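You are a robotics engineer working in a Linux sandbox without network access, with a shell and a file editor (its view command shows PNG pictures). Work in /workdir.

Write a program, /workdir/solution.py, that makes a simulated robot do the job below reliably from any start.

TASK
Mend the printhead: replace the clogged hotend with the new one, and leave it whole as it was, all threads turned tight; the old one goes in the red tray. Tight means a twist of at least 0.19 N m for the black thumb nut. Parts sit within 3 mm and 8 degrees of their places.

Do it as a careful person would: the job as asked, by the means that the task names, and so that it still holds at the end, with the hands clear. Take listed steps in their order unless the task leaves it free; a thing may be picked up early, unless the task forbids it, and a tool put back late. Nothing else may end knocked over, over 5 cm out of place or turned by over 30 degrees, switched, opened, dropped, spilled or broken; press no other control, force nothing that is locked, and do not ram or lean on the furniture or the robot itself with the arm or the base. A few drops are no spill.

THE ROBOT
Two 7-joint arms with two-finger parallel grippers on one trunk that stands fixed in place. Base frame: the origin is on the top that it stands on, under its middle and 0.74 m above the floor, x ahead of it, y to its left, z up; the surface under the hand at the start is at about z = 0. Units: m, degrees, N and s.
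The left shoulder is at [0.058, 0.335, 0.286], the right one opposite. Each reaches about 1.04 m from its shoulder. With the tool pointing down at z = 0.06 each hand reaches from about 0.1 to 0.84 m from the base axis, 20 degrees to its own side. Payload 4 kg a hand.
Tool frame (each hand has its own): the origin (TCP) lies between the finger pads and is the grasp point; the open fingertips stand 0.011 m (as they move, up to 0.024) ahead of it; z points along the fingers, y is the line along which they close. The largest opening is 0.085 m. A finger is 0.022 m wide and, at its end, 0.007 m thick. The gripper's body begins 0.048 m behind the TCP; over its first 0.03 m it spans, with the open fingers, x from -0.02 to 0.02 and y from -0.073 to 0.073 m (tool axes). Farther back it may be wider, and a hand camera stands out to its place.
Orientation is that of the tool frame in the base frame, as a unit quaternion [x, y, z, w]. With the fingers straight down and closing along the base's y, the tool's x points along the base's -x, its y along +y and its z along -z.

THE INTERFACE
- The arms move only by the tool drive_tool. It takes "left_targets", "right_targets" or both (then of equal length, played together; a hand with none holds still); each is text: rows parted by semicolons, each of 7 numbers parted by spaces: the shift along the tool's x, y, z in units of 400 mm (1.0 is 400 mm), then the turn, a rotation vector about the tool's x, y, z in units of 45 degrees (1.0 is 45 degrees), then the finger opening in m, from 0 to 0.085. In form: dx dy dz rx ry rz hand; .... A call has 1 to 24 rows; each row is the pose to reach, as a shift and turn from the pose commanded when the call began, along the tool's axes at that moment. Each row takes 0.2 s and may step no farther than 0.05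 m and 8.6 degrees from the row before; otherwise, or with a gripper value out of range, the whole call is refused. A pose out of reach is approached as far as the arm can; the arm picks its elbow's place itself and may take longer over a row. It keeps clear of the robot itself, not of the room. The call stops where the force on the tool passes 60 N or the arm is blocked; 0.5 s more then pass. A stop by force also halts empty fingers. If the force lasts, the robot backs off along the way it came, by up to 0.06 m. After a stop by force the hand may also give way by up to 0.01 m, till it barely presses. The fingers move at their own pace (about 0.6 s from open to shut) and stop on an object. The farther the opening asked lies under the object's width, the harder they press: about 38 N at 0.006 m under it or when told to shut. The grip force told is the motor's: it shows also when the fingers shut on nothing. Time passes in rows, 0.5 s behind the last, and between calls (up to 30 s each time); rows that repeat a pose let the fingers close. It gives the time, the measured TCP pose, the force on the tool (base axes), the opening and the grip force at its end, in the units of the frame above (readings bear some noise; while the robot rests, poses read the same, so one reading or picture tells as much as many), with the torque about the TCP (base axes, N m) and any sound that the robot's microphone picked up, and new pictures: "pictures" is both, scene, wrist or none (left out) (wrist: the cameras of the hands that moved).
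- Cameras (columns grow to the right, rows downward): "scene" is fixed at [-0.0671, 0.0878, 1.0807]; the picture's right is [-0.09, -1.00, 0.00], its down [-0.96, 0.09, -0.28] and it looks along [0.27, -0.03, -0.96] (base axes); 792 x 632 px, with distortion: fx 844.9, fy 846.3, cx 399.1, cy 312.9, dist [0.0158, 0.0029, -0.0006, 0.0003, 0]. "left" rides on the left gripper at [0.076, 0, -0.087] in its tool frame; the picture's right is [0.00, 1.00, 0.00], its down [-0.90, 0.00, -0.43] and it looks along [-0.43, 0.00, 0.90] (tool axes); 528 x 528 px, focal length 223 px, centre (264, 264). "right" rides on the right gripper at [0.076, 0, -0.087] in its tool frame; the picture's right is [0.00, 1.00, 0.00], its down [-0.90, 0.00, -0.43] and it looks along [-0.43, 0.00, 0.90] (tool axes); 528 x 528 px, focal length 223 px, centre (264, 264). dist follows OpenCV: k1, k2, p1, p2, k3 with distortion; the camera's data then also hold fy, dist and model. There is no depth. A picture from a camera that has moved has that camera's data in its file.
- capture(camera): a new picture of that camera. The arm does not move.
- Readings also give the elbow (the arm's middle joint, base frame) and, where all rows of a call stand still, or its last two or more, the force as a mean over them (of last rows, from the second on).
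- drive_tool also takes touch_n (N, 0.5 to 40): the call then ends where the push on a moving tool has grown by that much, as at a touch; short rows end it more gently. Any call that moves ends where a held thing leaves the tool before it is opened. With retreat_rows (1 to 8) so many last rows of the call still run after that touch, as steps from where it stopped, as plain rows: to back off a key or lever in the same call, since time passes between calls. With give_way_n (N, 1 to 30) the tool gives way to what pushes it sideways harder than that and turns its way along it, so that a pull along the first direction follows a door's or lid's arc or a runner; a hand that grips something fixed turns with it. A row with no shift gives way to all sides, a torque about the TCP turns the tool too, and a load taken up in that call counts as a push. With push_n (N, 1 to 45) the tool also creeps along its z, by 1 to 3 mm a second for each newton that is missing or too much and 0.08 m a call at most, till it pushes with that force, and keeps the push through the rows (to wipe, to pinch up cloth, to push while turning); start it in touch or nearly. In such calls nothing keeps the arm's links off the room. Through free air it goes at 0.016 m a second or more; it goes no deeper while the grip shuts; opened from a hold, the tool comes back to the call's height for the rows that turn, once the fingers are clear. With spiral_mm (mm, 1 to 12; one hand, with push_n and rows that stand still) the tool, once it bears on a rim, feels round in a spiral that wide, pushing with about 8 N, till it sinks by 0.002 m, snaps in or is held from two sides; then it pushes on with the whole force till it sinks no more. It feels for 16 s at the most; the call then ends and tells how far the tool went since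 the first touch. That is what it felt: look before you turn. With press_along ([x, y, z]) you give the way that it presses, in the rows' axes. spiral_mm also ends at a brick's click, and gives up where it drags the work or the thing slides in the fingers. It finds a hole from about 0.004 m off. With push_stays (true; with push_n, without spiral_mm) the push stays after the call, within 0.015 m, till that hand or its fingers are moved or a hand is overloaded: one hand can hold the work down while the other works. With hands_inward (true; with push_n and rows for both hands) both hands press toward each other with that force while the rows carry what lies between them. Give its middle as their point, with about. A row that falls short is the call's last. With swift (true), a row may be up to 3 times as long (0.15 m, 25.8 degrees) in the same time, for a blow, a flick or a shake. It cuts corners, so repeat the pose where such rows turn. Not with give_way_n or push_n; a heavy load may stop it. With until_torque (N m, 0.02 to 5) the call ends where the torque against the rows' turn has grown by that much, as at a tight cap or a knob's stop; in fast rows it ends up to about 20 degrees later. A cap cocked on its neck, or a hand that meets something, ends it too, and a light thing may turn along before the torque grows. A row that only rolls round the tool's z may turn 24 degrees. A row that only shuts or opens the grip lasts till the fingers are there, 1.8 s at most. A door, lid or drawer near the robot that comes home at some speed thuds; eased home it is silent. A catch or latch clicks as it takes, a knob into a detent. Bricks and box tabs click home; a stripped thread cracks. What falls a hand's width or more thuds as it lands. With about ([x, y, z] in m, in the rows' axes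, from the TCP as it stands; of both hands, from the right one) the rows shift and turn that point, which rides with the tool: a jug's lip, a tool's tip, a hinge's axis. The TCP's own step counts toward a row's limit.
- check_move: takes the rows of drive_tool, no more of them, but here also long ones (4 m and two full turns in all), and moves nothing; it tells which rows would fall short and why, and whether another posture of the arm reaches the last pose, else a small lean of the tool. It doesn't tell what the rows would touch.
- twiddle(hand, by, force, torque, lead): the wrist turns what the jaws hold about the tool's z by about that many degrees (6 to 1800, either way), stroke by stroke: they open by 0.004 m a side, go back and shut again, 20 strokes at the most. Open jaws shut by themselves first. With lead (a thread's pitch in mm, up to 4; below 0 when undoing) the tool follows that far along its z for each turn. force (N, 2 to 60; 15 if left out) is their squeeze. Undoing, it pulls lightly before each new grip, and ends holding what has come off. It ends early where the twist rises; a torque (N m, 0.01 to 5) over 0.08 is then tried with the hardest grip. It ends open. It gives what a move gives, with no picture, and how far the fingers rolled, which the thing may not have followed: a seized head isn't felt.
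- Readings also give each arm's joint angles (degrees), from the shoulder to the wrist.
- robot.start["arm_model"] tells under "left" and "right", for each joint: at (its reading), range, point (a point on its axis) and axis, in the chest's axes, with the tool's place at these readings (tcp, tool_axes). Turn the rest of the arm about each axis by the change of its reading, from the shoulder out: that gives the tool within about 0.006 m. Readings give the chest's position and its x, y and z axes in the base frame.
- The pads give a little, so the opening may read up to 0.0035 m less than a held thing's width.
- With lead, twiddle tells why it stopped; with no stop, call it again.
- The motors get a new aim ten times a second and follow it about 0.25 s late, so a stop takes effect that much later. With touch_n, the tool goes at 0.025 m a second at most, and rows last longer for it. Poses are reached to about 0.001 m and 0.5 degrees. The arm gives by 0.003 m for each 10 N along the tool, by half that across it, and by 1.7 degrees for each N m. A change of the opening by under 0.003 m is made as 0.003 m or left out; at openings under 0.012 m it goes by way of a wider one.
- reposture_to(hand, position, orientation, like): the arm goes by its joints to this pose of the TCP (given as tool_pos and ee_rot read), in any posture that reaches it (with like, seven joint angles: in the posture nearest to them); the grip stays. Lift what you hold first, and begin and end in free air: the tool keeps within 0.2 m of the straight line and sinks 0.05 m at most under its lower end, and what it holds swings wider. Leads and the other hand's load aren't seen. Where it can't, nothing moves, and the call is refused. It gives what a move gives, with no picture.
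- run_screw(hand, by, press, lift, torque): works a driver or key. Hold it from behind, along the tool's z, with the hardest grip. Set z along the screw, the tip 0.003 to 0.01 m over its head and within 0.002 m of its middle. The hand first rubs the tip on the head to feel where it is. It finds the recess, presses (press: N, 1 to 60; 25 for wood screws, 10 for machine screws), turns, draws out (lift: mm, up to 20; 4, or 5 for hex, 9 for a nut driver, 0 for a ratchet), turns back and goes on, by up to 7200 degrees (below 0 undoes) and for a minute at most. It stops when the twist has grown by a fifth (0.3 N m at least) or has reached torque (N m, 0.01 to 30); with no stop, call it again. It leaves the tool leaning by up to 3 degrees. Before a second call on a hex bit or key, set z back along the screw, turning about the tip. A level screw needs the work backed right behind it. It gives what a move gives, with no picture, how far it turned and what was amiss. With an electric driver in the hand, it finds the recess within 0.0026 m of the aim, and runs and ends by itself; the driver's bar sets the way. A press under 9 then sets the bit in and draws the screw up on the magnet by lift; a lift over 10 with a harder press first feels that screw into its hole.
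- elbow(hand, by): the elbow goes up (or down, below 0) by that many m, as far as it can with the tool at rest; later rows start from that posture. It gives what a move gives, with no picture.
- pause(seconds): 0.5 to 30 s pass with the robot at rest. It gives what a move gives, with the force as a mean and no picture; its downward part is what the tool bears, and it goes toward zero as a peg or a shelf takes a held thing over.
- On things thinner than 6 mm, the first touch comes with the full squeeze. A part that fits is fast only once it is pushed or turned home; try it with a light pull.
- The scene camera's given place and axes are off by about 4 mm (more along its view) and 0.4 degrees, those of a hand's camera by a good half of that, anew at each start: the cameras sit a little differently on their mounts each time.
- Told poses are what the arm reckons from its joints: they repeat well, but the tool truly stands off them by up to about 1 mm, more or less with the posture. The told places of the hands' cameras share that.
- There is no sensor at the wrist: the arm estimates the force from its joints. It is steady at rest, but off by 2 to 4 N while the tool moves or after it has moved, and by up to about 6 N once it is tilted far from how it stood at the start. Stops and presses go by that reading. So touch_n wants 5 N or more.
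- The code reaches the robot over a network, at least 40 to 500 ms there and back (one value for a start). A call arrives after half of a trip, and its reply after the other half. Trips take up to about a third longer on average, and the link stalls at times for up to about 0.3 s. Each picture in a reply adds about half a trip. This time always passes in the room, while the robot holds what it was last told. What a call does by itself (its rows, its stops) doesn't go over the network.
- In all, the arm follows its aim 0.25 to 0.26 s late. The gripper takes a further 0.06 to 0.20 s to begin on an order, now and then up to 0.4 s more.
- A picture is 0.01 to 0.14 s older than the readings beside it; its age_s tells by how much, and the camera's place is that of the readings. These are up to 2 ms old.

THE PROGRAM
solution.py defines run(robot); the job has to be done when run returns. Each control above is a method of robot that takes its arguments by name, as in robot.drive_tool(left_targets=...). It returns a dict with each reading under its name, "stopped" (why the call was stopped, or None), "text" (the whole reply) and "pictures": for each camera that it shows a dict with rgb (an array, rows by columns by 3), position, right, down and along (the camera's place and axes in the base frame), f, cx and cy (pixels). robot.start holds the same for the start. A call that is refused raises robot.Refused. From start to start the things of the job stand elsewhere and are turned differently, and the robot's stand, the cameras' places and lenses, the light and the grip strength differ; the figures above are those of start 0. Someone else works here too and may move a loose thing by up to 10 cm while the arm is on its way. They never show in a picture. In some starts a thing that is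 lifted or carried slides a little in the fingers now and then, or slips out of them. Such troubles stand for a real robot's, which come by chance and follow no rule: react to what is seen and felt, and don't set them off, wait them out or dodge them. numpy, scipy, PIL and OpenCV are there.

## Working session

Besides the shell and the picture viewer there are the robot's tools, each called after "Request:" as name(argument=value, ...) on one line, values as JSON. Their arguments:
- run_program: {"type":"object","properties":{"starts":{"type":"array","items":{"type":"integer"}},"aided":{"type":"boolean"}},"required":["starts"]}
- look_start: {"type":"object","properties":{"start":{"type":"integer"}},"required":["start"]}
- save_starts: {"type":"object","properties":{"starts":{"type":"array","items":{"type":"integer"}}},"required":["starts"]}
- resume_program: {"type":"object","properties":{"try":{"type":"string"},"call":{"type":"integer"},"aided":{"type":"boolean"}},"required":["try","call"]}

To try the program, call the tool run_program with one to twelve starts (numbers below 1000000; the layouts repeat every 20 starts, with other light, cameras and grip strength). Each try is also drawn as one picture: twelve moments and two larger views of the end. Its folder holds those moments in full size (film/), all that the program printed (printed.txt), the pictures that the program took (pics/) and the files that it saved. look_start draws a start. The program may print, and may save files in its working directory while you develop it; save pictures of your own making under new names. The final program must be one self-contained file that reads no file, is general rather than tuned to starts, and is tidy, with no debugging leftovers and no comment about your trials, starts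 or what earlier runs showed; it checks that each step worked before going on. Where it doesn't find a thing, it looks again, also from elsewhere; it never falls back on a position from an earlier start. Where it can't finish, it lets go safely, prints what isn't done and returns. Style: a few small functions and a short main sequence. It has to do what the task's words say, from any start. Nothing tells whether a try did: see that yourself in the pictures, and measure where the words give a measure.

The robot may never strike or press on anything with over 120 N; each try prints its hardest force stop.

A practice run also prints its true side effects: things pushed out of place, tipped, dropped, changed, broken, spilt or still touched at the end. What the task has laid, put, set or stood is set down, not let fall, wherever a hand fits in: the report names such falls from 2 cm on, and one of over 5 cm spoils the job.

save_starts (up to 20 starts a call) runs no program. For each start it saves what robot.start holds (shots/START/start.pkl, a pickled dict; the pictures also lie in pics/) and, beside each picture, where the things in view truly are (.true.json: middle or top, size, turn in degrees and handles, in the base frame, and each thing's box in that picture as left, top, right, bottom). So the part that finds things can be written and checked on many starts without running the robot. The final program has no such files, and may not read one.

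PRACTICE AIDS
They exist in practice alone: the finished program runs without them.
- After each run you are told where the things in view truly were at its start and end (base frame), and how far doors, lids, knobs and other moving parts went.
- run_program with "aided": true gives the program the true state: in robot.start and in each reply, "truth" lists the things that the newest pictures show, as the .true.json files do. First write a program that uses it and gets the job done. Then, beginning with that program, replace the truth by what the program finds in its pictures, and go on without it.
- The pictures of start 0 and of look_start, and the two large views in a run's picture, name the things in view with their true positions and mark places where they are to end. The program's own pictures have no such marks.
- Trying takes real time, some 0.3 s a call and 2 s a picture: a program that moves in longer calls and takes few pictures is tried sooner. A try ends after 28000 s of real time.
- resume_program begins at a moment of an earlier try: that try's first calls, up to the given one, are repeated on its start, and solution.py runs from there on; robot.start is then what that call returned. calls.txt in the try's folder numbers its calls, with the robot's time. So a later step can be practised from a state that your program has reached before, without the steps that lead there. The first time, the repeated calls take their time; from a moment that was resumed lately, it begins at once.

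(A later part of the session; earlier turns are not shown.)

```bash
cd /workdir && ls && cat src/a_see.py
```

```text
build.sh
dev
mont.py
pics
runs
shots
show_truth.py
solution.py
src
start0
v
"""Mend the printhead: swap the clogged hotend for the new one and close the head up again.

Each part is modelled as a few convex solids. The models serve to find the parts in the
pictures, to measure how they sit in the fingers, and to keep the hand clear of them.
Poses are 4 x 4 matrices in m, angles are in degrees, and the models are drawn in mm.
"""
from dataclasses import dataclass
from functools import cached_property, lru_cache
from itertools import product

import cv2
import numpy as np
from numpy.linalg import inv, norm
from scipy import ndimage
from scipy.spatial import ConvexHull
from scipy.spatial.transform import Rotation

MM = 0.001
CELL = 5 * MM
GRID = np.moveaxis(np.mgrid[-40:180, -170:170, 0:1][..., 0], 0, -1) * CELL  # covers the table top
LEVEL = np.array([1, 1, 0, 0, 0, 1])  # the freedoms of a thing that stands flat
GOOD_MATCH = 0.5  # the share of its contour by which a part is recognised
PITCH = 1.0  # of the nuts' thread, in mm
PLAY, SQUEEZE = 10, 9  # how many mm the fingers open over a part's width, and aim under it


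# ---------------------------------------------------------------- poses

def frame(at=(0, 0, 0), turn=(0, 0, 0)):
    """The pose (or poses) with this origin and rotation vector."""
    at, turn = np.broadcast_arrays(at, turn)
    pose = np.zeros(at.shape[:-1] + (4, 4))
    pose[..., :3, :3] = Rotation.from_rotvec(np.radians(turn)).as_matrix()
    pose[..., :3, 3], pose[..., 3, 3] = at, 1
    return pose


def moved(pose, points):
    return np.asarray(points) @ pose[..., :3, :3].swapaxes(-1, -2) + pose[..., None, :3, 3]


def rotvec(pose):
    return Rotation.from_matrix(pose[:3, :3]).as_rotvec(degrees=True)


def spin(yaw):
    return frame(turn=np.multiply.outer(yaw, (0, 0, 1)))


def raised(pose, height):
    return frame((0, 0, height)) @ pose


def tilt(pose):
    return np.degrees(np.arccos(np.clip(pose[2, 2], -1, 1)))


def split(pose):
    """A pose's turn as a yaw followed by a lean about a level axis."""
    axis = np.array([-pose[1, 2], pose[0, 2], 0])
    lean = axis / max(norm(axis), 1e-12) * tilt(pose)
    return rotvec(frame(turn=-lean) @ pose)[2], lean


def levelled(pose):
    return frame(pose[:3, 3]) @ spin(split(pose)[0])


def wrap(angle):
    return (angle + 180) % 360 - 180


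DOWN = frame(turn=(0, 180, 0))


def tool(at, yaw, lean=(0, 0, 0)):
    """A tool pose with the fingers down."""
    return frame(at, lean) @ spin(yaw) @ DOWN


# ---------------------------------------------------------------- models

# Log brightness, blue against red, and green against both, all relative to the table top:
# the mean of each, then its spread.
COLOURS = {
    "table": ((0.0, 0.0, 0.0), (0.6, 0.08, 0.06)),
    "hand": ((-1.1, -0.23, -0.02), (0.6, 0.12, 0.08)),
    "blue": ((-0.35, 0.72, 0.0), (0.7, 0.27, 0.2)),
    "orange": ((-0.45, -1.15, -0.07), (0.7, 0.33, 0.15)),
    "red": ((-0.55, -1.25, -0.45), (0.7, 0.35, 0.15)),
    "brass": ((-0.4, -0.9, 0.1), (0.7, 0.35, 0.2)),
    "brown": ((-0.75, -0.38, -0.03), (0.4, 0.12, 0.08)),
    "white": ((0.2, -0.33, -0.01), (0.45, 0.09, 0.07)),
    "grey": ((-0.3, -0.24, -0.02), (0.5, 0.09, 0.07)),
    "metal": ((-0.05, -0.22, -0.02), (0.7, 0.09, 0.07)),
    "dark": ((-0.85, -0.25, -0.02), (0.55, 0.11, 0.08)),
    "black": ((-1.2, -0.25, -0.02), (0.55, 0.12, 0.08)),
}
NAMES = list(COLOURS)
TABLE, HAND = 0, 1
VIVID = 2.5 * np.eye(3) - 0.5  # stresses a change of hue over one of brightness


def both(half):
    return -half, half


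def box(x, y, z):
    return np.array(list(product(x, y, z)), float)


def disc(diameter, z, x=0):
    rim = 0.504 * diameter * np.exp(2j * np.pi * np.arange(20) / 20)
    return np.array([(x + p.real, p.imag, height) for height in z for p in rim])


def shaft(diameter, y):
    return disc(diameter, y)[:, [0, 2, 1]]


class Shape:
    """Convex solids, each given as its colour and its corners. The first has the main colour.
    A loose part tumbles about the given axis when it falls."""

    def __init__(self, *solids, tumbles=(0, 0, 0), spacing=2.5):
        hulls = [ConvexHull(corners * MM) for _, corners in solids]
        planes = [np.unique(hull.equations.round(7), axis=0) for hull in hulls]
        self.solids, self.tumbles = solids, tumbles
        self.colours = np.array([NAMES.index(colour) for colour, _ in solids])
        self.planes, self.first = np.vstack(planes), np.cumsum([0, *map(len, planes[:-1])])
        self.solid_of = np.repeat(range(len(planes)), list(map(len, planes)))
        self.edges = np.array([(*sample, colour) for hull, colour in zip(hulls, self.colours)
                               for sample in self.sample_edges(hull, spacing * MM)])
        self.points = np.vstack([self.edges[:, :3], *(hull.points for hull in hulls)])
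        self.radius = norm(self.points, axis=1).max()

    @staticmethod
    def sample_edges(hull, spacing):
        """Points along the edges, each with the edge's direction and its two faces' normals."""
        for (face, corner), other in np.ndenumerate(hull.neighbors):
            one, two = hull.equations[[face, other], :3]
            if face < other and one @ two < 0.9999:
                a, b = hull.points[np.delete(hull.simplices[face], corner)]
                count = round(norm(b - a) / spacing + 0.3)
                for k in range(count):
                    yield *(a + (b - a) * (k + 0.5) / count), *(b - a) / norm(b - a), *one, *two

    def cast(self, eye, rays):
        """The face that each ray meets first and its depth, which is infinite for a miss."""
        face, depth = np.zeros(len(rays), int), np.full(len(rays), np.inf)
        near = norm(np.cross(rays, eye), axis=1) < self.radius * norm(rays, axis=1)
        slope = rays[near] @ self.planes[:, :3].T + 1e-12
        meets = -(self.planes[:, :3] @ eye + self.planes[:, 3]) / slope
        enters = np.maximum.reduceat(np.where(slope < 0, meets, 0), self.first, axis=1)
        leaves = np.minimum.reduceat(np.where(slope > 0, meets, np.inf), self.first, axis=1)
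        enters[(enters >= leaves) | (enters < 15 * MM)] = np.inf
        hits = np.where(meets == enters[:, self.solid_of], meets, np.inf)
        face[near], depth[near] = hits.argmin(1), hits.min(1)
        return face, depth

    def distance(self, points):
        outside = points @ self.planes[:, :3].T + self.planes[:, 3]
        return np.maximum.reduceat(outside, self.first, axis=1).min(1)

    @cached_property
    def aspects(self):
        """How the shape looks from many sides: samples on it and on a rim around it."""
        rng = np.random.default_rng(0)
        grid = np.mgrid[-1.3:1.3:48j, -1.3:1.3:48j, 0:1].reshape(3, -1).T * self.radius
        aspects = []
        for axes in Rotation.random(300, rng).as_matrix():
            eye, rays = axes[2], grid @ axes - axes[2]
            face, depth = self.cast(eye, rays)
            colour = self.colours[self.solid_of[face]]
            gap, nearest = ndimage.distance_transform_edt(
                np.isinf(depth).reshape(48, 48), return_indices=True)
            on, rim = np.flatnonzero(gap == 0), np.flatnonzero((gap > 0) & (gap <= 3))
            chosen = np.r_[np.resize(rng.permutation(on), 140), rng.choice(rim, 60)]
            source = (48 * nearest[0] + nearest[1]).ravel()[chosen]
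            aspects.append((axes[2], eye + rays[chosen] * depth[source, None],
                            colour[source] + len(NAMES) * (source != chosen),
                            np.repeat([len(on) / 140, len(rim) / 60], [140, 60])))
        sides, points, labels, areas = map(np.array, zip(*aspects))
        telling = labels % len(NAMES) == self.colours[0]
        areas[telling] *= max(1, (~telling).sum() / telling.sum())
        return sides, points, labels, areas / areas[:, :140].sum(1).mean()


def hotend_shape(block_colour):
    return Shape((block_colour, box(both(7.9), (-26, -14), both(10))),
                 ("metal", shaft(21.7, (-11.5, 13.5))), ("metal", shaft(15.8, (13.5, 22))),
                 ("metal", shaft(12, (22, 28))), ("metal", shaft(15.8, (28, 32))),
                 ("brass", np.vstack([shaft(7, (-26, -28.5)), (0, -32, 0)])), tumbles=(0, 1, 0))


def fingertip(opening):
    """How far the fingertips stand ahead of the TCP, both in mm."""
    return np.sqrt(57.15 ** 2 - (opening / 2 - 5.2) ** 2) - 33.15


@lru_cache
def hand_shape(opening):
    half, tip = opening / 2, fingertip(opening)
    pad = box(both(11), (half, half + 7.5), (tip - 38, tip))
    finger = np.vstack([box(both(11), (half + 7, half + 13), [tip - 12]),
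                        box(both(14), (half, half + 16), (tip - 42, tip - 50))])
    link = np.vstack([box(both(13), (half, half + 32), [tip - 41]),
                      box(both(20), (5, 73), (-76, -95))])
    return Shape(*[("hand", solid * (1, side, 1))
                   for solid in (pad, finger, link) for side in (-1, 1)],
                 ("hand", box(both(18), both(20), (-72, -48))), ("hand", disc(86, (-140, -72))),
                 ("hand", box((-62, -38), both(16), (-115, -65))),
                 ("hand", box((78, 98), both(16), (-118, -84))),
                 ("hand", box((-45, 85), both(48), (-175, -140))), spacing=5)


STUDS = (-52, 52)
JIG = Shape(("white", box(both(65.6), both(43.6), (7, 24.9))),
            ("grey", box(both(90.2), both(65.1), (0, 7.3))),
            ("grey", box(both(51), (-59, -51), (7.3, 7.4))),  # the lettering along its front
            *[("dark", box((66 * s, 77.8 * s), both(19.6), (8, 21.7))) for s in (-1, 1)],
            *[("white", box((9 * s, 12 * s), (-27, -16), (24, 36))) for s in (-1, 1)],
            *[("white", box((7 * s, 16 * s), (22, 26.5), (24, 40))) for s in (-1, 1)],
            *[("white", disc(5, (24, 68), x)) for x in STUDS], spacing=4)
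COVER = Shape(("orange", box(both(44.3), both(19.7), (5.5, 8.8))),
              *[("orange", disc(17.3, (-20, 16.6), x)) for x in STUDS],
              ("dark", box(both(20), both(20), (8.8, 19.7))), ("metal", disc(15.6, (19.7, 19.8))),
              *[("black", disc(7.5, (z - 0.1, z + 0.1), x)) for x in STUDS for z in (-20, 16.6)],
              tumbles=(1, 0, 0))
NUT = Shape(("dark", disc(24.4, (-3, 7))), ("dark", disc(14, (-7, -3))),
            *[("black", disc(6, (z - 0.1, z + 0.1))) for z in (-7, 7)],
            tumbles=(1, 0, 0), spacing=1.3)
OLD_HOTEND, NEW_HOTEND = hotend_shape("brown"), hotend_shape("blue")
TRAY = Shape(("red", box(both(58), both(58), (0, 4))),
             *[("red", box((57 * s, 60 * s), both(57), (0, 28))) for s in (-1, 1)],
             *[("red", box(both(57), (57 * s, 60 * s), (0, 28))) for s in (-1, 1)], spacing=4)
LEAFLET = Shape(("white", np.vstack([box(both(210), (-96, -92), [0]),
                                     box(both(210), (43, 47), [265])])),
                ("white", np.vstack([box(both(170), (-92, 96), [0]), box(both(170), [20], [210])])),
                spacing=10)

# Where the parts sit on the jig, in mm.
HOTEND_SEAT, COVER_SEAT, NUT_SEATS = (0, -1.1, 37), (0, 0, 46), [(x, 0, 69) for x in STUDS]
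HEAD = Shape(*[(colour, corners + seat)
               for shape, seat in [(COVER, COVER_SEAT), (OLD_HOTEND, HOTEND_SEAT), (JIG, 0),
                                   *product([NUT], NUT_SEATS)]
               for colour, corners in shape.solids], spacing=3)


# ---------------------------------------------------------------- seeing

class View:
    """A picture with its camera, and the hand that shows in it."""

    def __init__(self, picture, mount=np.eye(4), hand=None):
        self.hand = [hand] if hand else []
        self.focal = np.array([picture["f"], picture.get("fy", picture["f"])])
        self.middle = np.array([picture["cx"], picture["cy"]]) - 0.5
        axes = np.array([picture["right"], picture["down"], picture["along"]]).T
        self.pose = frame(picture["position"], rotvec(axes)) @ mount
        self.image = cv2.GaussianBlur(np.float32(picture["rgb"]), (0, 0), 0.7)

    @cached_property
    def likeness(self):
        """For each colour, a map of how much the pixels look like it, from 0 to 1."""
        mix = np.float32([[1 / 3, -1, -0.5], [1 / 3, 0, 1], [1 / 3, 1, -0.5]])
        tone = np.log(cv2.GaussianBlur(self.image, (0, 0), 0.7) + 8) @ mix
        coarse = cv2.resize(tone, (64, 64), interpolation=cv2.INTER_AREA).reshape(-1, 3)
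        tone -= np.median(coarse[coarse[:, 1] > np.percentile(coarse[:, 1], 95) - 0.1], axis=0)
        return np.float32([np.exp(-0.5 * (((tone - mean) / spread) ** 2).sum(2))
                           for mean, spread in np.float32(list(COLOURS.values()))])

    def pixels(self, points):
        """Where points given in the camera's own frame fall in the picture."""
        return points[..., :2] / np.maximum(points[..., 2:], MM) * self.focal + self.middle

    def cells(self, pixels):
        """Row and column of the pixels; those out of view land on the picture's border."""
        cells = np.clip(pixels + 0.5, 0, np.array(self.image.shape[1::-1]) - 1).astype(int)
        return cells[..., 1], cells[..., 0]

    def sample(self, image, places):
        """What a map laid over the picture holds at these places of the room."""
        return image[self.cells(self.pixels(moved(inv(self.pose), places)))]

    def cast(self, shape, pose, pixels):
        camera = inv(pose) @ self.pose
        rays = np.c_[(pixels - self.middle) / self.focal, np.ones(len(pixels))]
        return shape.cast(camera[:3, 3], rays @ camera[:3, :3].T)

    def trace(self, things, pixels):
        """The colour and depth that the hand and these (shape, pose) pairs give the pixels."""
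        colour, depth = np.full(len(pixels), TABLE), np.full(len(pixels), np.inf)
        for shape, pose in things + self.hand:
            face, far = self.cast(shape, pose, pixels)
            colour = np.where(far < depth, shape.colours[shape.solid_of[face]], colour)
            depth = np.minimum(far, depth)
        return colour, depth

    def surprise(self, others):
        """Maps of how much better each colour explains the pixels than the known things do,
        followed by the same as penalties for a shape's rim, and the known things' depth."""
        rows, columns = self.image.shape[:2]
        pixels = np.mgrid[0:rows:2, 0:columns:2][::-1].reshape(2, -1).T + 0.5
        colour, depth = [image.reshape(rows // 2, -1).repeat(2, 0).repeat(2, 1)
                         for image in self.trace(others, pixels)]
        expected = np.take_along_axis(self.likeness, colour[None], 0)
        gain = self.likeness - expected - 0.1
        penalty = 0.7 * np.maximum(gain, 0) + np.maximum(0.5 - expected, 0)
        return np.vstack([gain, -penalty]) * ndimage.binary_erosion(colour != HAND), depth

    def outline(self, shape, pose, others):
        """The shape's visible contour: points, pixels, normals and the colours on both sides."""
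        local = inv(self.pose) @ pose
        sight = inv(local)[:3, 3] - shape.edges[:, :3]
        facing = [(sight * shape.edges[:, k:k + 3]).sum(1) for k in (6, 9)]
        edges = shape.edges[facing[0] * facing[1] < 0]
        points = moved(local, edges[:, :3])
        pixels = self.pixels(points)
        along = self.pixels(moved(local, edges[:, :3] + MM * edges[:, 3:6])) - pixels
        normals = along[:, ::-1] * (1, -1) / norm(along, axis=1, keepdims=True)
        colours, depths = map(np.array, zip(*[
            self.trace([(shape, pose), *others], pixels + side * normals) for side in (-1, 1)]))
        shown = ((colours == edges[:, 12]).sum(0) == 1) & (colours != HAND).all(0)
        shown &= depths.min(0) > points[:, 2] - 15 * MM
        shown &= (abs(pixels - self.middle) < self.middle - 8).all(1)
        return edges[shown, :3], pixels[shown], normals[shown], colours[:, shown]

    def edge_offsets(self, pixels, normals, colours, reach):
        """How far along each normal the likeliest edge lies, and how sure that is, from 0 to 1."""
        steps = np.arange(-reach - 2, reach + 2.01, 0.25)
        lines = pixels[:, None] + steps[:, None] * normals[:, None]
        beside = normals[:, None, ::-1] * (1, -1)
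        profile = np.mean([cv2.remap(self.image, np.float32(lines + k * beside), None,
                                     cv2.INTER_CUBIC) for k in (-1, 0, 1)], axis=0)
        change = norm((profile[:, 12:-4] - profile[:, 4:-12]) @ VIVID, axis=2)
        before, after = self.likeness[(colours[..., None], *self.cells(lines))] + 0.03
        share = 2 * after / (before + after)
        agrees = (share[:, 16:] - share[:, :-16]).clip(-0.1, 0.9) + 0.1
        steps = steps[8:-8]
        peak = (change == ndimage.maximum_filter1d(change, 3)) & (abs(steps) < reach)
        sure = peak * np.sqrt(agrees) * np.minimum(3 * change / (profile[:, 8:-8].mean(2) + 15), 1)
        best = (sure * np.exp(-(steps / reach) ** 2)).argmax(1)
        return steps[best], sure[np.arange(len(best)), best]


def colour_score(shape, poses, view, gain, depth):
    """How much of what is unexplained in a view the shape would explain at each pose."""
    sides, points, labels, areas = shape.aspects
    local = inv(view.pose) @ poses
    side = (inv(local)[:, :3, 3] @ sides.T).argmax(1)
    points = moved(local, points[side])
    rows, columns = view.cells(view.pixels(points))
    in_front = points[..., 2] < depth[rows, columns] + 3 * MM
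    return (gain[labels[side], rows, columns] * in_front * areas[side]).sum(1)


def guess_poses(shape, maps, region, rng, count=20000):
    """Poses that put the shape's main colour on unexplained patches of about the right size."""
    _, points, labels, _ = shape.aspects
    patch = points[labels == shape.colours[0]]
    heights = np.arange(10, 80, 10) * MM if any(shape.tumbles) else [patch[:, 2].mean()]
    places = np.array([GRID + (0, 0, height) for height in heights])
    seen = sum(view.sample(gain[shape.colours[0]], places).clip(0) for view, gain, _ in maps)
    fine, broad = [ndimage.gaussian_filter(seen, k * norm(patch.std(0)) / CELL, axes=(1, 2))
                   for k in (0.6, 1.5)]
    odds = (np.float64(fine - broad).clip(0) ** 4 + 1e-12) * region
    chosen = rng.choice(places.reshape(-1, 3), count, p=odds.ravel() / odds.sum())
    turns = rng.uniform(-180, 180, (2, count))
    return frame(chosen) @ spin(turns[0]) @ frame(turn=np.outer(turns[1], shape.tumbles)) \
        @ frame(-patch.mean(0))


def hunt(shape, views, others, region):
    """The pose within a region of the table whose colours suit the views best, and its score."""
    rng = np.random.default_rng(0)
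    maps = [(view, *view.surprise(others)) for view in views]
    step = np.repeat([0.12 * shape.radius, 15], 3) * (1 if any(shape.tumbles) else LEVEL)

    def score(poses):
        return np.mean([colour_score(shape, poses, *each) for each in maps], axis=0)

    poses = guess_poses(shape, maps, region, rng)
    scores = np.concatenate([score(some) for some in np.array_split(poses, 20)])
    for keep, size in zip(np.geomspace(250, 4, 16).astype(int), np.geomspace(1, 0.15, 16)):
        jolts = rng.normal(size=(1500 // keep * keep, 6)) * step * size
        jolts[:keep] = 0
        trials = np.resize(poses[np.argsort(-scores)[:keep]], (len(jolts), 4, 4))
        trials = trials @ frame(*np.hsplit(jolts, 2))
        results = score(trials)
        best = results.reshape(-1, keep).argmax(0) * keep + np.arange(keep)
        poses, scores = trials[best], results[best]
    return poses[scores.argmax()], scores.max()


def fit(shape, pose, views, others, slack, camera_slack=(0,) * 6):
    """Lay the shape's contour on the pictures' edges. The slack (mm and degrees) tells how far
    the pose, and the camera on its mount, may be off. Also gives the share of contour matched."""
    scale = np.r_[slack, camera_slack] * np.tile(np.repeat([MM, 1], 3), 2)
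    cameras, change = [view.pose for view in views], np.zeros(12)
    for reach in (10, 8, 6, 5, 4, 3, 3, 2, 2, 2):
        shift, turn, *on_mount = np.hsplit((change + 0.001 * np.eye(13, 12, -1)) * scale, 4)
        poses = frame(pose[:3, 3] + shift, turn) @ frame(-pose[:3, 3]) @ pose
        mounts = frame(*on_mount)
        slopes, misses, matched = [np.eye(12)], [-change], [[False] * 5]
        for view, camera in zip(views, cameras):
            view.pose = camera @ mounts[0]
            points, pixels, normals, colours = view.outline(shape, poses[0], others)
            if len(points):
                offsets, sure = view.edge_offsets(pixels, normals, colours, reach)
                weights = sure / np.hypot(1, 3 * offsets / reach)
                shifts = view.pixels(moved(inv(camera @ mounts[1:]) @ poses[1:], points)) - pixels
                slopes.append(((shifts * normals).sum(2) / 0.001 * weights).T)
                misses.append(offsets * weights)
                matched.append((sure > 0.2) * np.exp(-0.5 * offsets ** 2))
        change += np.linalg.lstsq(np.vstack(slopes), np.concatenate(misses), rcond=None)[0]
    return poses[0], np.concatenate(matched).mean()


def misfits(shape, poses, view, others):
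    """For each pose, how much of the picture around it is unexplained by evenly shaded faces."""
    corners = view.pixels(moved(inv(view.pose) @ poses, shape.points)).reshape(-1, 2)
    window = cv2.fillConvexPoly(np.zeros(view.image.shape[:2]), cv2.convexHull(np.int32(corners)), 1)
    pixels = np.argwhere(ndimage.binary_dilation(window, iterations=2))[:, ::-1]
    colour, depth = view.trace(others, pixels)
    tones = np.log(view.image[view.cells(pixels)] + 8) @ VIVID * (colour != HAND)[:, None]
    for pose in poses:
        face, far = view.cast(shape, pose, pixels)
        patches = np.where(far < depth, len(NAMES) + face, colour)
        sums = np.array([np.bincount(patches, tone) for tone in tones.T])
        yield (tones ** 2).sum() - (sums ** 2 / np.bincount(patches).clip(1)).sum()


def likeliest(shape, fits, views, others, handicaps=1):
    """Of several (pose, match) pairs, the one whose faces suit the pictures best."""
    poses = np.array([pose for pose, _ in fits])
    total = np.sum([list(misfits(shape, poses, view, others)) for view in views], axis=0)
    return fits[np.argmin(total * handicaps)]


def measure(shape, pose, views, others):
    """Fit a loose part whichever way up it lies; in doubt it is taken to lie flat."""
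    def fits(start, angles, lean):
        return [fit(shape, start @ frame(turn=np.multiply(shape.tumbles, angle)), views, others,
                    (4, 4, 4, lean, lean, 15)) for angle in angles]

    best = likeliest(shape, fits(pose, range(0, 360, 45), 15), views, others)
    upright = best[0] @ frame(turn=np.multiply(shape.tumbles, 180 * (tilt(best[0]) > 90)))
    return likeliest(shape, [best, *fits(levelled(upright), (0, 180), 0)], views, others,
                     (1.03, 1, 1))
```

```bash
cd /workdir && wc -l src/*.py && sed -n 1,330p src/b_do.py
```

```text
  450 src/a_see.py
  638 src/b_do.py
    1 src/x_drop.py
    6 src/x_short.py
   87 src/z_dev.py
 1182 total


# ---------------------------------------------------------------- parts

class Retry(Exception):
    """A step went wrong in a way that a fresh attempt may mend."""


def require(condition, complaint):
    if not condition:
        raise Retry(complaint)


@dataclass(eq=False)
class Grip:
    """A way to hold a part: the fingers come along the frame's z and close along its y."""
    frame: np.ndarray
    width: int
    cost: int


def grips(at, width, yaws, rolls=(0,), cost=0):
    return [Grip(frame(np.multiply(at, MM), (0, roll, 0)) @ spin(yaw) @ DOWN, width, cost)
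            for yaw in yaws for roll in rolls]


MAKESHIFT = 60  # the cost of a grip that will do for moving a part, but not for fitting it
NUT_GRIPS = grips((0, 0, 2), 25, range(0, 360, 15))
HOTEND_GRIPS = [*grips((0, 0, 0), 22, [90], range(0, 180, 15)),
                *grips((0, 0, 0), 22, [270], range(0, 180, 15), cost=8),
                *grips((0, 0, 0), 64, (0, 180), cost=MAKESHIFT)]
COVER_GRIPS = [*grips((0, 0, 13), 40, (0, 180)), *grips((0, 0, 16), 40, (90, 270), cost=MAKESHIFT),
               *grips((STUDS[0], 0, -8), 18, range(0, 360, 45), cost=MAKESHIFT),
               *grips((STUDS[1], 0, -8), 18, range(0, 360, 45), cost=MAKESHIFT)]
BITES = ((0, 7), (0, 5), (4, 7), (-4, 7), (6, 4), (-6, 4))  # fingertips aside and past it, in mm


@dataclass(eq=False)
class Part:
    name: str
    shape: Shape
    twin: tuple = (0, 0, 180)  # a turn that leaves its looks unchanged
    grips: list = None
    seat: tuple = None
    pose: np.ndarray = None  # where it was last
    known: bool = False  # whether it is still taken to be there

    def take_pose(self, pose):
        """Of the pose and its twin, adopt the more upright one, else the less turned one."""
        self.pose = max((pose, pose @ frame(turn=self.twin)),
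                        key=lambda each: (round(each[2, 2], 3), each[:3, 0] @ self.pose[:3, 0]))
        self.known = True


# ---------------------------------------------------------------- arms

class Arm:
    """One arm with the pose that it was last told to take, and what it holds."""

    def __init__(self, robot, hand):
        self.robot, self.hand, self.reply = robot, hand, robot.start
        x, y, _ = robot.start["arm_model"][hand]["point"][0]
        self.shoulder = np.add(robot.start["chest position"], (x, y, 0))
        self.side = np.sign(y)
        self.aim, self.opening, self.mount = self.pose(), 85, None
        self.held, self.hold = None, None

    def read(self, name):
        return self.reply[f"{self.hand}_{name}"]

    def pose(self):
        turn = Rotation.from_quat(self.read("ee_rot")).as_rotvec(degrees=True)
        return frame(self.read("tool_pos"), turn)

    def polar(self, pose):
        """A tool pose as bearing and distance from the shoulder, height, wrist roll and lean."""
        yaw, lean = split(pose @ DOWN)
        x, y, _ = pose[:3, 3] - self.shoulder
        bearing = np.degrees(np.arctan2(y, x))
        return np.array([bearing, np.hypot(x, y), pose[2, 3], wrap(yaw - bearing - 180), *lean])

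    def placed(self, bearing, distance, height, roll, *lean):
        way = np.array([np.cos(np.radians(bearing)), np.sin(np.radians(bearing))])
        at = (*self.shoulder[:2] + distance * way, height)
        return tool(at, bearing + 180 + roll, lean or (0, 0, 0))

    def reaches(self, pose):
        """Whether the tool can take the pose and back away from it."""
        wrists = moved(pose, [(0, 0, -0.31), (0, 0, -0.37)])
        return all(0.265 < span < 0.715 for span in norm(wrists - self.shoulder, axis=1))

    def effort(self, start, goal):
        """A cost for rolling the wrist, above all toward the end of its range."""
        first, last = self.polar(start)[3], self.polar(goal)[3]
        return 0.03 * abs(last - first) + 0.03 * abs(last) + 0.02 * max(abs(last) - 125, 0) ** 2

    def path(self, start, goal, step):
        """Poses that swing round the shoulder and keep the wrist's roll within its range."""
        a, b = self.polar(start), self.polar(goal)
        if abs(wrap(b[3] - a[3])) < 20:
            b[3] = a[3] + wrap(b[3] - a[3])
        else:
            roll = -self.side * self.read("joint angles")[6]
            a[3] = roll + wrap(a[3] - roll)
        length = norm([np.radians(b[0] - a[0]) * max(a[1], b[1]), *(b - a)[1:3]])
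        turn = abs((b - a)[[0, 3]].sum()) + norm((b - a)[4:])
        count = int(max(length / step, turn / 8)) + 1
        return [self.placed(*each) for each in np.linspace(a, b, count + 1)[1:]]

    def drive(self, poses, **options):
        """Pass through the poses. Tells whether the tool got to the last one unhindered."""
        for first in range(0, len(poses), 24):
            steps = inv(self.aim) @ poses[first:first + 24]
            turns = Rotation.from_matrix(steps[:, :3, :3]).as_rotvec(degrees=True)
            for before, turn in zip(turns, turns[1:]):
                if norm(turn - before) > 180:
                    turn *= 1 - 360 / norm(turn)
            rows = np.c_[steps[:, :3, 3] / 0.4, turns / 45, [self.opening * MM] * len(steps)]
            targets = "; ".join(" ".join(f"{value:.6f}" for value in row) for row in rows)
            self.reply = self.robot.drive_tool(**{f"{self.hand}_targets": targets}, **options)
            self.aim = self.aim @ steps[-1]
            stopped = self.reply["stopped"] or norm((self.pose() - self.aim)[:3, 3]) > 4 * MM
            if stopped or "push_n" in options:
                self.aim = self.pose()
            if self.held:
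                self.held.pose = self.pose() @ self.hold
                require(self.grips_something(), f"the {self.held.name} left the fingers")
            if stopped:
                return False
        return True

    def go(self, goal, step=0.02, **options):
        return self.drive(self.path(self.aim, goal, step), **options)

    def feel_to(self, goal):
        return self.go(goal, 2 * MM, touch_n=7)

    def set_opening(self, opening):
        if opening != self.opening:
            self.opening = opening
            self.drive([self.aim])

    def grips_something(self):
        return self.read("grip_width") > (self.opening + 2) * MM

    def reposture(self, goal):
        """Take the pose, with the elbow straight up if there is a way to."""
        bearing, _, _, roll = -self.side * self.polar(goal)[:4]
        try:
            self.reply = self.robot.reposture_to(
                hand=self.hand, position=goal[:3, 3].tolist(),
                orientation=Rotation.from_matrix(goal[:3, :3]).as_quat().tolist(),
                like=[bearing, 30, 0, 90, 0, 60, roll])
            self.aim = goal
        except self.robot.Refused:
            self.go(goal)

    def twiddle(self, by, force, torque):
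        """Turn a nut on its thread until something stops that, and tell what did."""
        for _ in range(6):
            self.reply = self.robot.twiddle(hand=self.hand, by=by, force=force, torque=torque,
                                            lead=PITCH * by / abs(by))
            self.aim, self.opening = self.pose(), round(self.read("grip_width") / MM)
            if why := self.reply["text"].partition("stopped:")[2]:
                break
        self.opening -= SQUEEZE * ("still held" in why)
        return why


# ---------------------------------------------------------------- the bench

def around(place, radius):
    return norm(GRID[..., :2] - place[:2], axis=-1) < radius


def nearest(region, place):
    """The places of a region of the table, the nearest first."""
    return GRID[region][np.argsort(norm(GRID[region][:, :2] - place[:2], axis=1))]


def surroundings(arms, *solids):
    """The robot's own foot, mast and arm bases, which are to be ignored in pictures."""
    return Shape(("hand", disc(120, (0, 80))), ("hand", box((-130, 73), both(28), (75, 116))),
                 ("hand", np.vstack([disc(60, [100]), disc(90, [700], -300)])),
                 *[("hand", disc(100, (-286, 50)) + arm.shoulder / MM) for arm in arms],
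                 *[("hand", solid) for solid in solids], spacing=50)


class Bench:
    """What is known of the table and the parts on it, and moving and looking about there."""

    def __init__(self, robot):
        self.robot, self.rng, self.daring = robot, np.random.default_rng(0), 0
        self.arms = self.arm, self.idle = Arm(robot, "right"), Arm(robot, "left")
        self.surroundings = surroundings(self.arms)
        self.jig, self.tray = Part("printhead", HEAD), Part("red tray", TRAY)
        self.cover = Part("fan cover", COVER, grips=COVER_GRIPS, seat=COVER_SEAT)
        self.nuts = [Part("thumb nut", NUT, grips=NUT_GRIPS, seat=seat) for seat in NUT_SEATS]
        self.old = Part("clogged hotend", OLD_HOTEND, (0, 180, 0), HOTEND_GRIPS, HOTEND_SEAT)
        self.new = Part("new hotend", NEW_HOTEND, (0, 180, 0), HOTEND_GRIPS, HOTEND_SEAT)
        self.parts = [self.jig, self.tray, self.cover, self.old, self.new, *self.nuts]
        self.room = np.full(GRID.shape[:2], -1.0)  # how far inside bare table each place lies

    def others(self, *parts):
        """Everything known but these parts, as (shape, pose) pairs."""
        known = [(part.shape, part.pose) for part in self.parts if part.known and part not in parts]
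        return [(self.surroundings, np.eye(4)), *known]

    def seat(self, part):
        return self.jig.pose @ frame(np.multiply(part.seat, MM))

    def off_seat(self, part):
        return norm((part.pose - self.seat(part))[:3, 3])

    def view(self, arm, picture):
        """Make a view of a hand's picture, and note where it shows bare table."""
        hand = hand_shape(round(arm.read("grip_width") / MM)), arm.pose()
        view = View(picture, np.eye(4) if arm.mount is None else arm.mount, hand)
        bare = cv2.blur(view.likeness[TABLE], (3, 3)) > 0.3
        bare = ndimage.binary_erosion(bare, iterations=3)
        for part in self.parts:
            if part.known and view.sample(bare, moved(part.pose, part.shape.points)).mean() > 0.5:
                part.known = False
        self.add_ground(view.sample(bare, GRID))
        return view

    def add_ground(self, region):
        """Note more of the table as free of unknown things, leaving out stray specks."""
        pieces, _ = ndimage.label(region | (self.room > 0))
        free = (pieces > 0) & (np.bincount(pieces.ravel())[pieces] > 200)
        inside, outside = map(ndimage.distance_transform_edt, (free, ~free))
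        self.room = (inside - outside) * CELL

    def look(self):
        hand = self.arm.hand
        return self.view(self.arm, self.robot.capture(camera=hand)["pictures"][hand])

    def gaps(self, points, *ignored):
        """How far points are from everything but the table top. Whatever is neither bare table
        nor a known thing is taken for a steep heap, at most as high as the leaflet."""
        room = ndimage.map_coordinates(self.room, (points - GRID[0, 0]).T[:2] / CELL, order=1)
        gaps = [np.maximum((2 * room + points[:, 2]) / np.sqrt(5), points[:, 2] - 0.28)]
        gaps += [shape.distance(moved(inv(pose), points)) for shape, pose in self.others(*ignored)]
        return np.min(gaps, axis=0)

    def load(self, *openings):
        """Points on the hand, also with these openings, and on what it holds, in tool axes."""
        arm = self.arm
        held = [moved(arm.hold, arm.held.shape.points)] if arm.held else []
        return np.vstack([hand_shape(each).points for each in {arm.opening, *openings}] + held)

    def clear_height(self, pose, opening):
        """The least height, from the pose's own up, at which the hand and its load are clear."""
        points = moved(pose, self.load(opening)) - (0, 0, pose[2, 3])
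        for height in np.arange(pose[2, 3], 0.35, 8 * MM):
            lifted = points + (0, 0, height)
            points = points[np.minimum(self.gaps(lifted), lifted[:, 2]) < 12 * MM]
            if not len(points):
                return height
        return max(pose[2, 3], 0.35)

    def travel(self, goal, opening=None):
        """Go to the pose over whatever is in the way, and no higher than that takes."""
        arm, opening = self.arm, opening or self.arm.opening
        route = [arm.aim, *arm.path(arm.aim, goal, 0.015 if arm.held else 0.025)]
        heights = ndimage.maximum_filter1d([self.clear_height(pose, opening) for pose in route], 3)
        stops = [*(raised(pose, z - pose[2, 3]) for pose, z in zip(route, heights)), goal]
        if opening != arm.opening:
            arm.go(stops[0])
            arm.set_opening(opening)
        poses = [pose for leg in zip([arm.aim, *stops], stops) for pose in arm.path(*leg, 0.026)]
        require(arm.drive(poses), "the arm was held up on its way")

    def easy_ground(self, reach=0.66):
        """Where the working hand can turn all round."""
        region = around(self.arm.shoulder, reach) & ~around(self.arm.shoulder, 0.28)
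        region &= ~around(self.idle.shoulder, 0.18) & ~around(np.zeros(2), 0.19)
        return region & (GRID[..., 0] > 0.05)

    def withdraw(self):
        """Fold the working arm up beside its own base."""
        bearing, _, _, roll = self.arm.polar(self.arm.aim)[:4]
        self.travel(self.arm.placed(bearing, 0.18, 0.4, np.clip(roll, -130, 130)))

    def choose_arm(self, *poses):
        """Put the arm to work that best reaches the jig and these poses; the other makes way."""
        places = np.array([self.jig.pose, self.jig.pose, *poses])[:, :2, 3]

        def strain(arm):
            return (((norm(places - arm.shoulder[:2], axis=1) - 0.49) / 0.2) ** 4).sum()

        if strain(self.idle) + (self.arm.mount is not None) * 2 < strain(self.arm):
            self.withdraw()
            self.arm, self.idle = self.idle, self.arm
        bearing, *folded = self.idle.polar(self.idle.aim)
        for swing in range(0, max(round(100 - self.idle.side * bearing), 1), 5):
            aside = self.idle.placed(bearing + self.idle.side * swing, *folded)
            if norm(places - aside[:2, 3], axis=1).min() > 0.3:
                break
        if swing:
            self.idle.go(aside, 0.04)
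        if self.arm.mount is None and self.jig.known:
            require(self.inspect(self.jig, self.jig.pose[:3, 3]), "the printhead is not in view")

    def raise_elbow(self, place):
        """If the elbow has sunk, lift it again, high over the place where there is free air."""
        if abs(self.arm.read("joint angles")[2]) > 25:
            above = frame(nearest(self.easy_ground(0.55), place)[0] + (0, 0, 0.37)) @ DOWN
            roll = np.clip(self.arm.polar(self.arm.aim)[3], -115, 115)
            self.travel(self.arm.placed(*self.arm.polar(above)[:3], roll))
            self.arm.reposture(self.arm.aim)

    def look_round(self, place, height):
        """Three views of a place, between which nothing but the wrist turns."""
        arm = self.arm
        self.raise_elbow(place)
        spot = nearest(self.easy_ground(0.7 - 0.4 * height), place)[0]
        bearing, distance = arm.polar(frame(spot) @ DOWN)[:2]
        rolls = np.copysign(115, arm.polar(arm.aim)[3]) * np.array([1, 0, -1])
        height = max(self.clear_height(arm.placed(bearing, distance, height, roll), 85)
                     for roll in range(-120, 121, 20)) + 0.02
        self.travel(arm.placed(bearing, distance, height, rolls[0]), 85)
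        views = []
        for roll in rolls:
            arm.reposture(arm.placed(bearing, distance, height, roll))
            views.append(self.look())
        return views

    def inspect(self, part, place):
        """Look closely whether the part is at the place, and how it lies; if it is, give the
```

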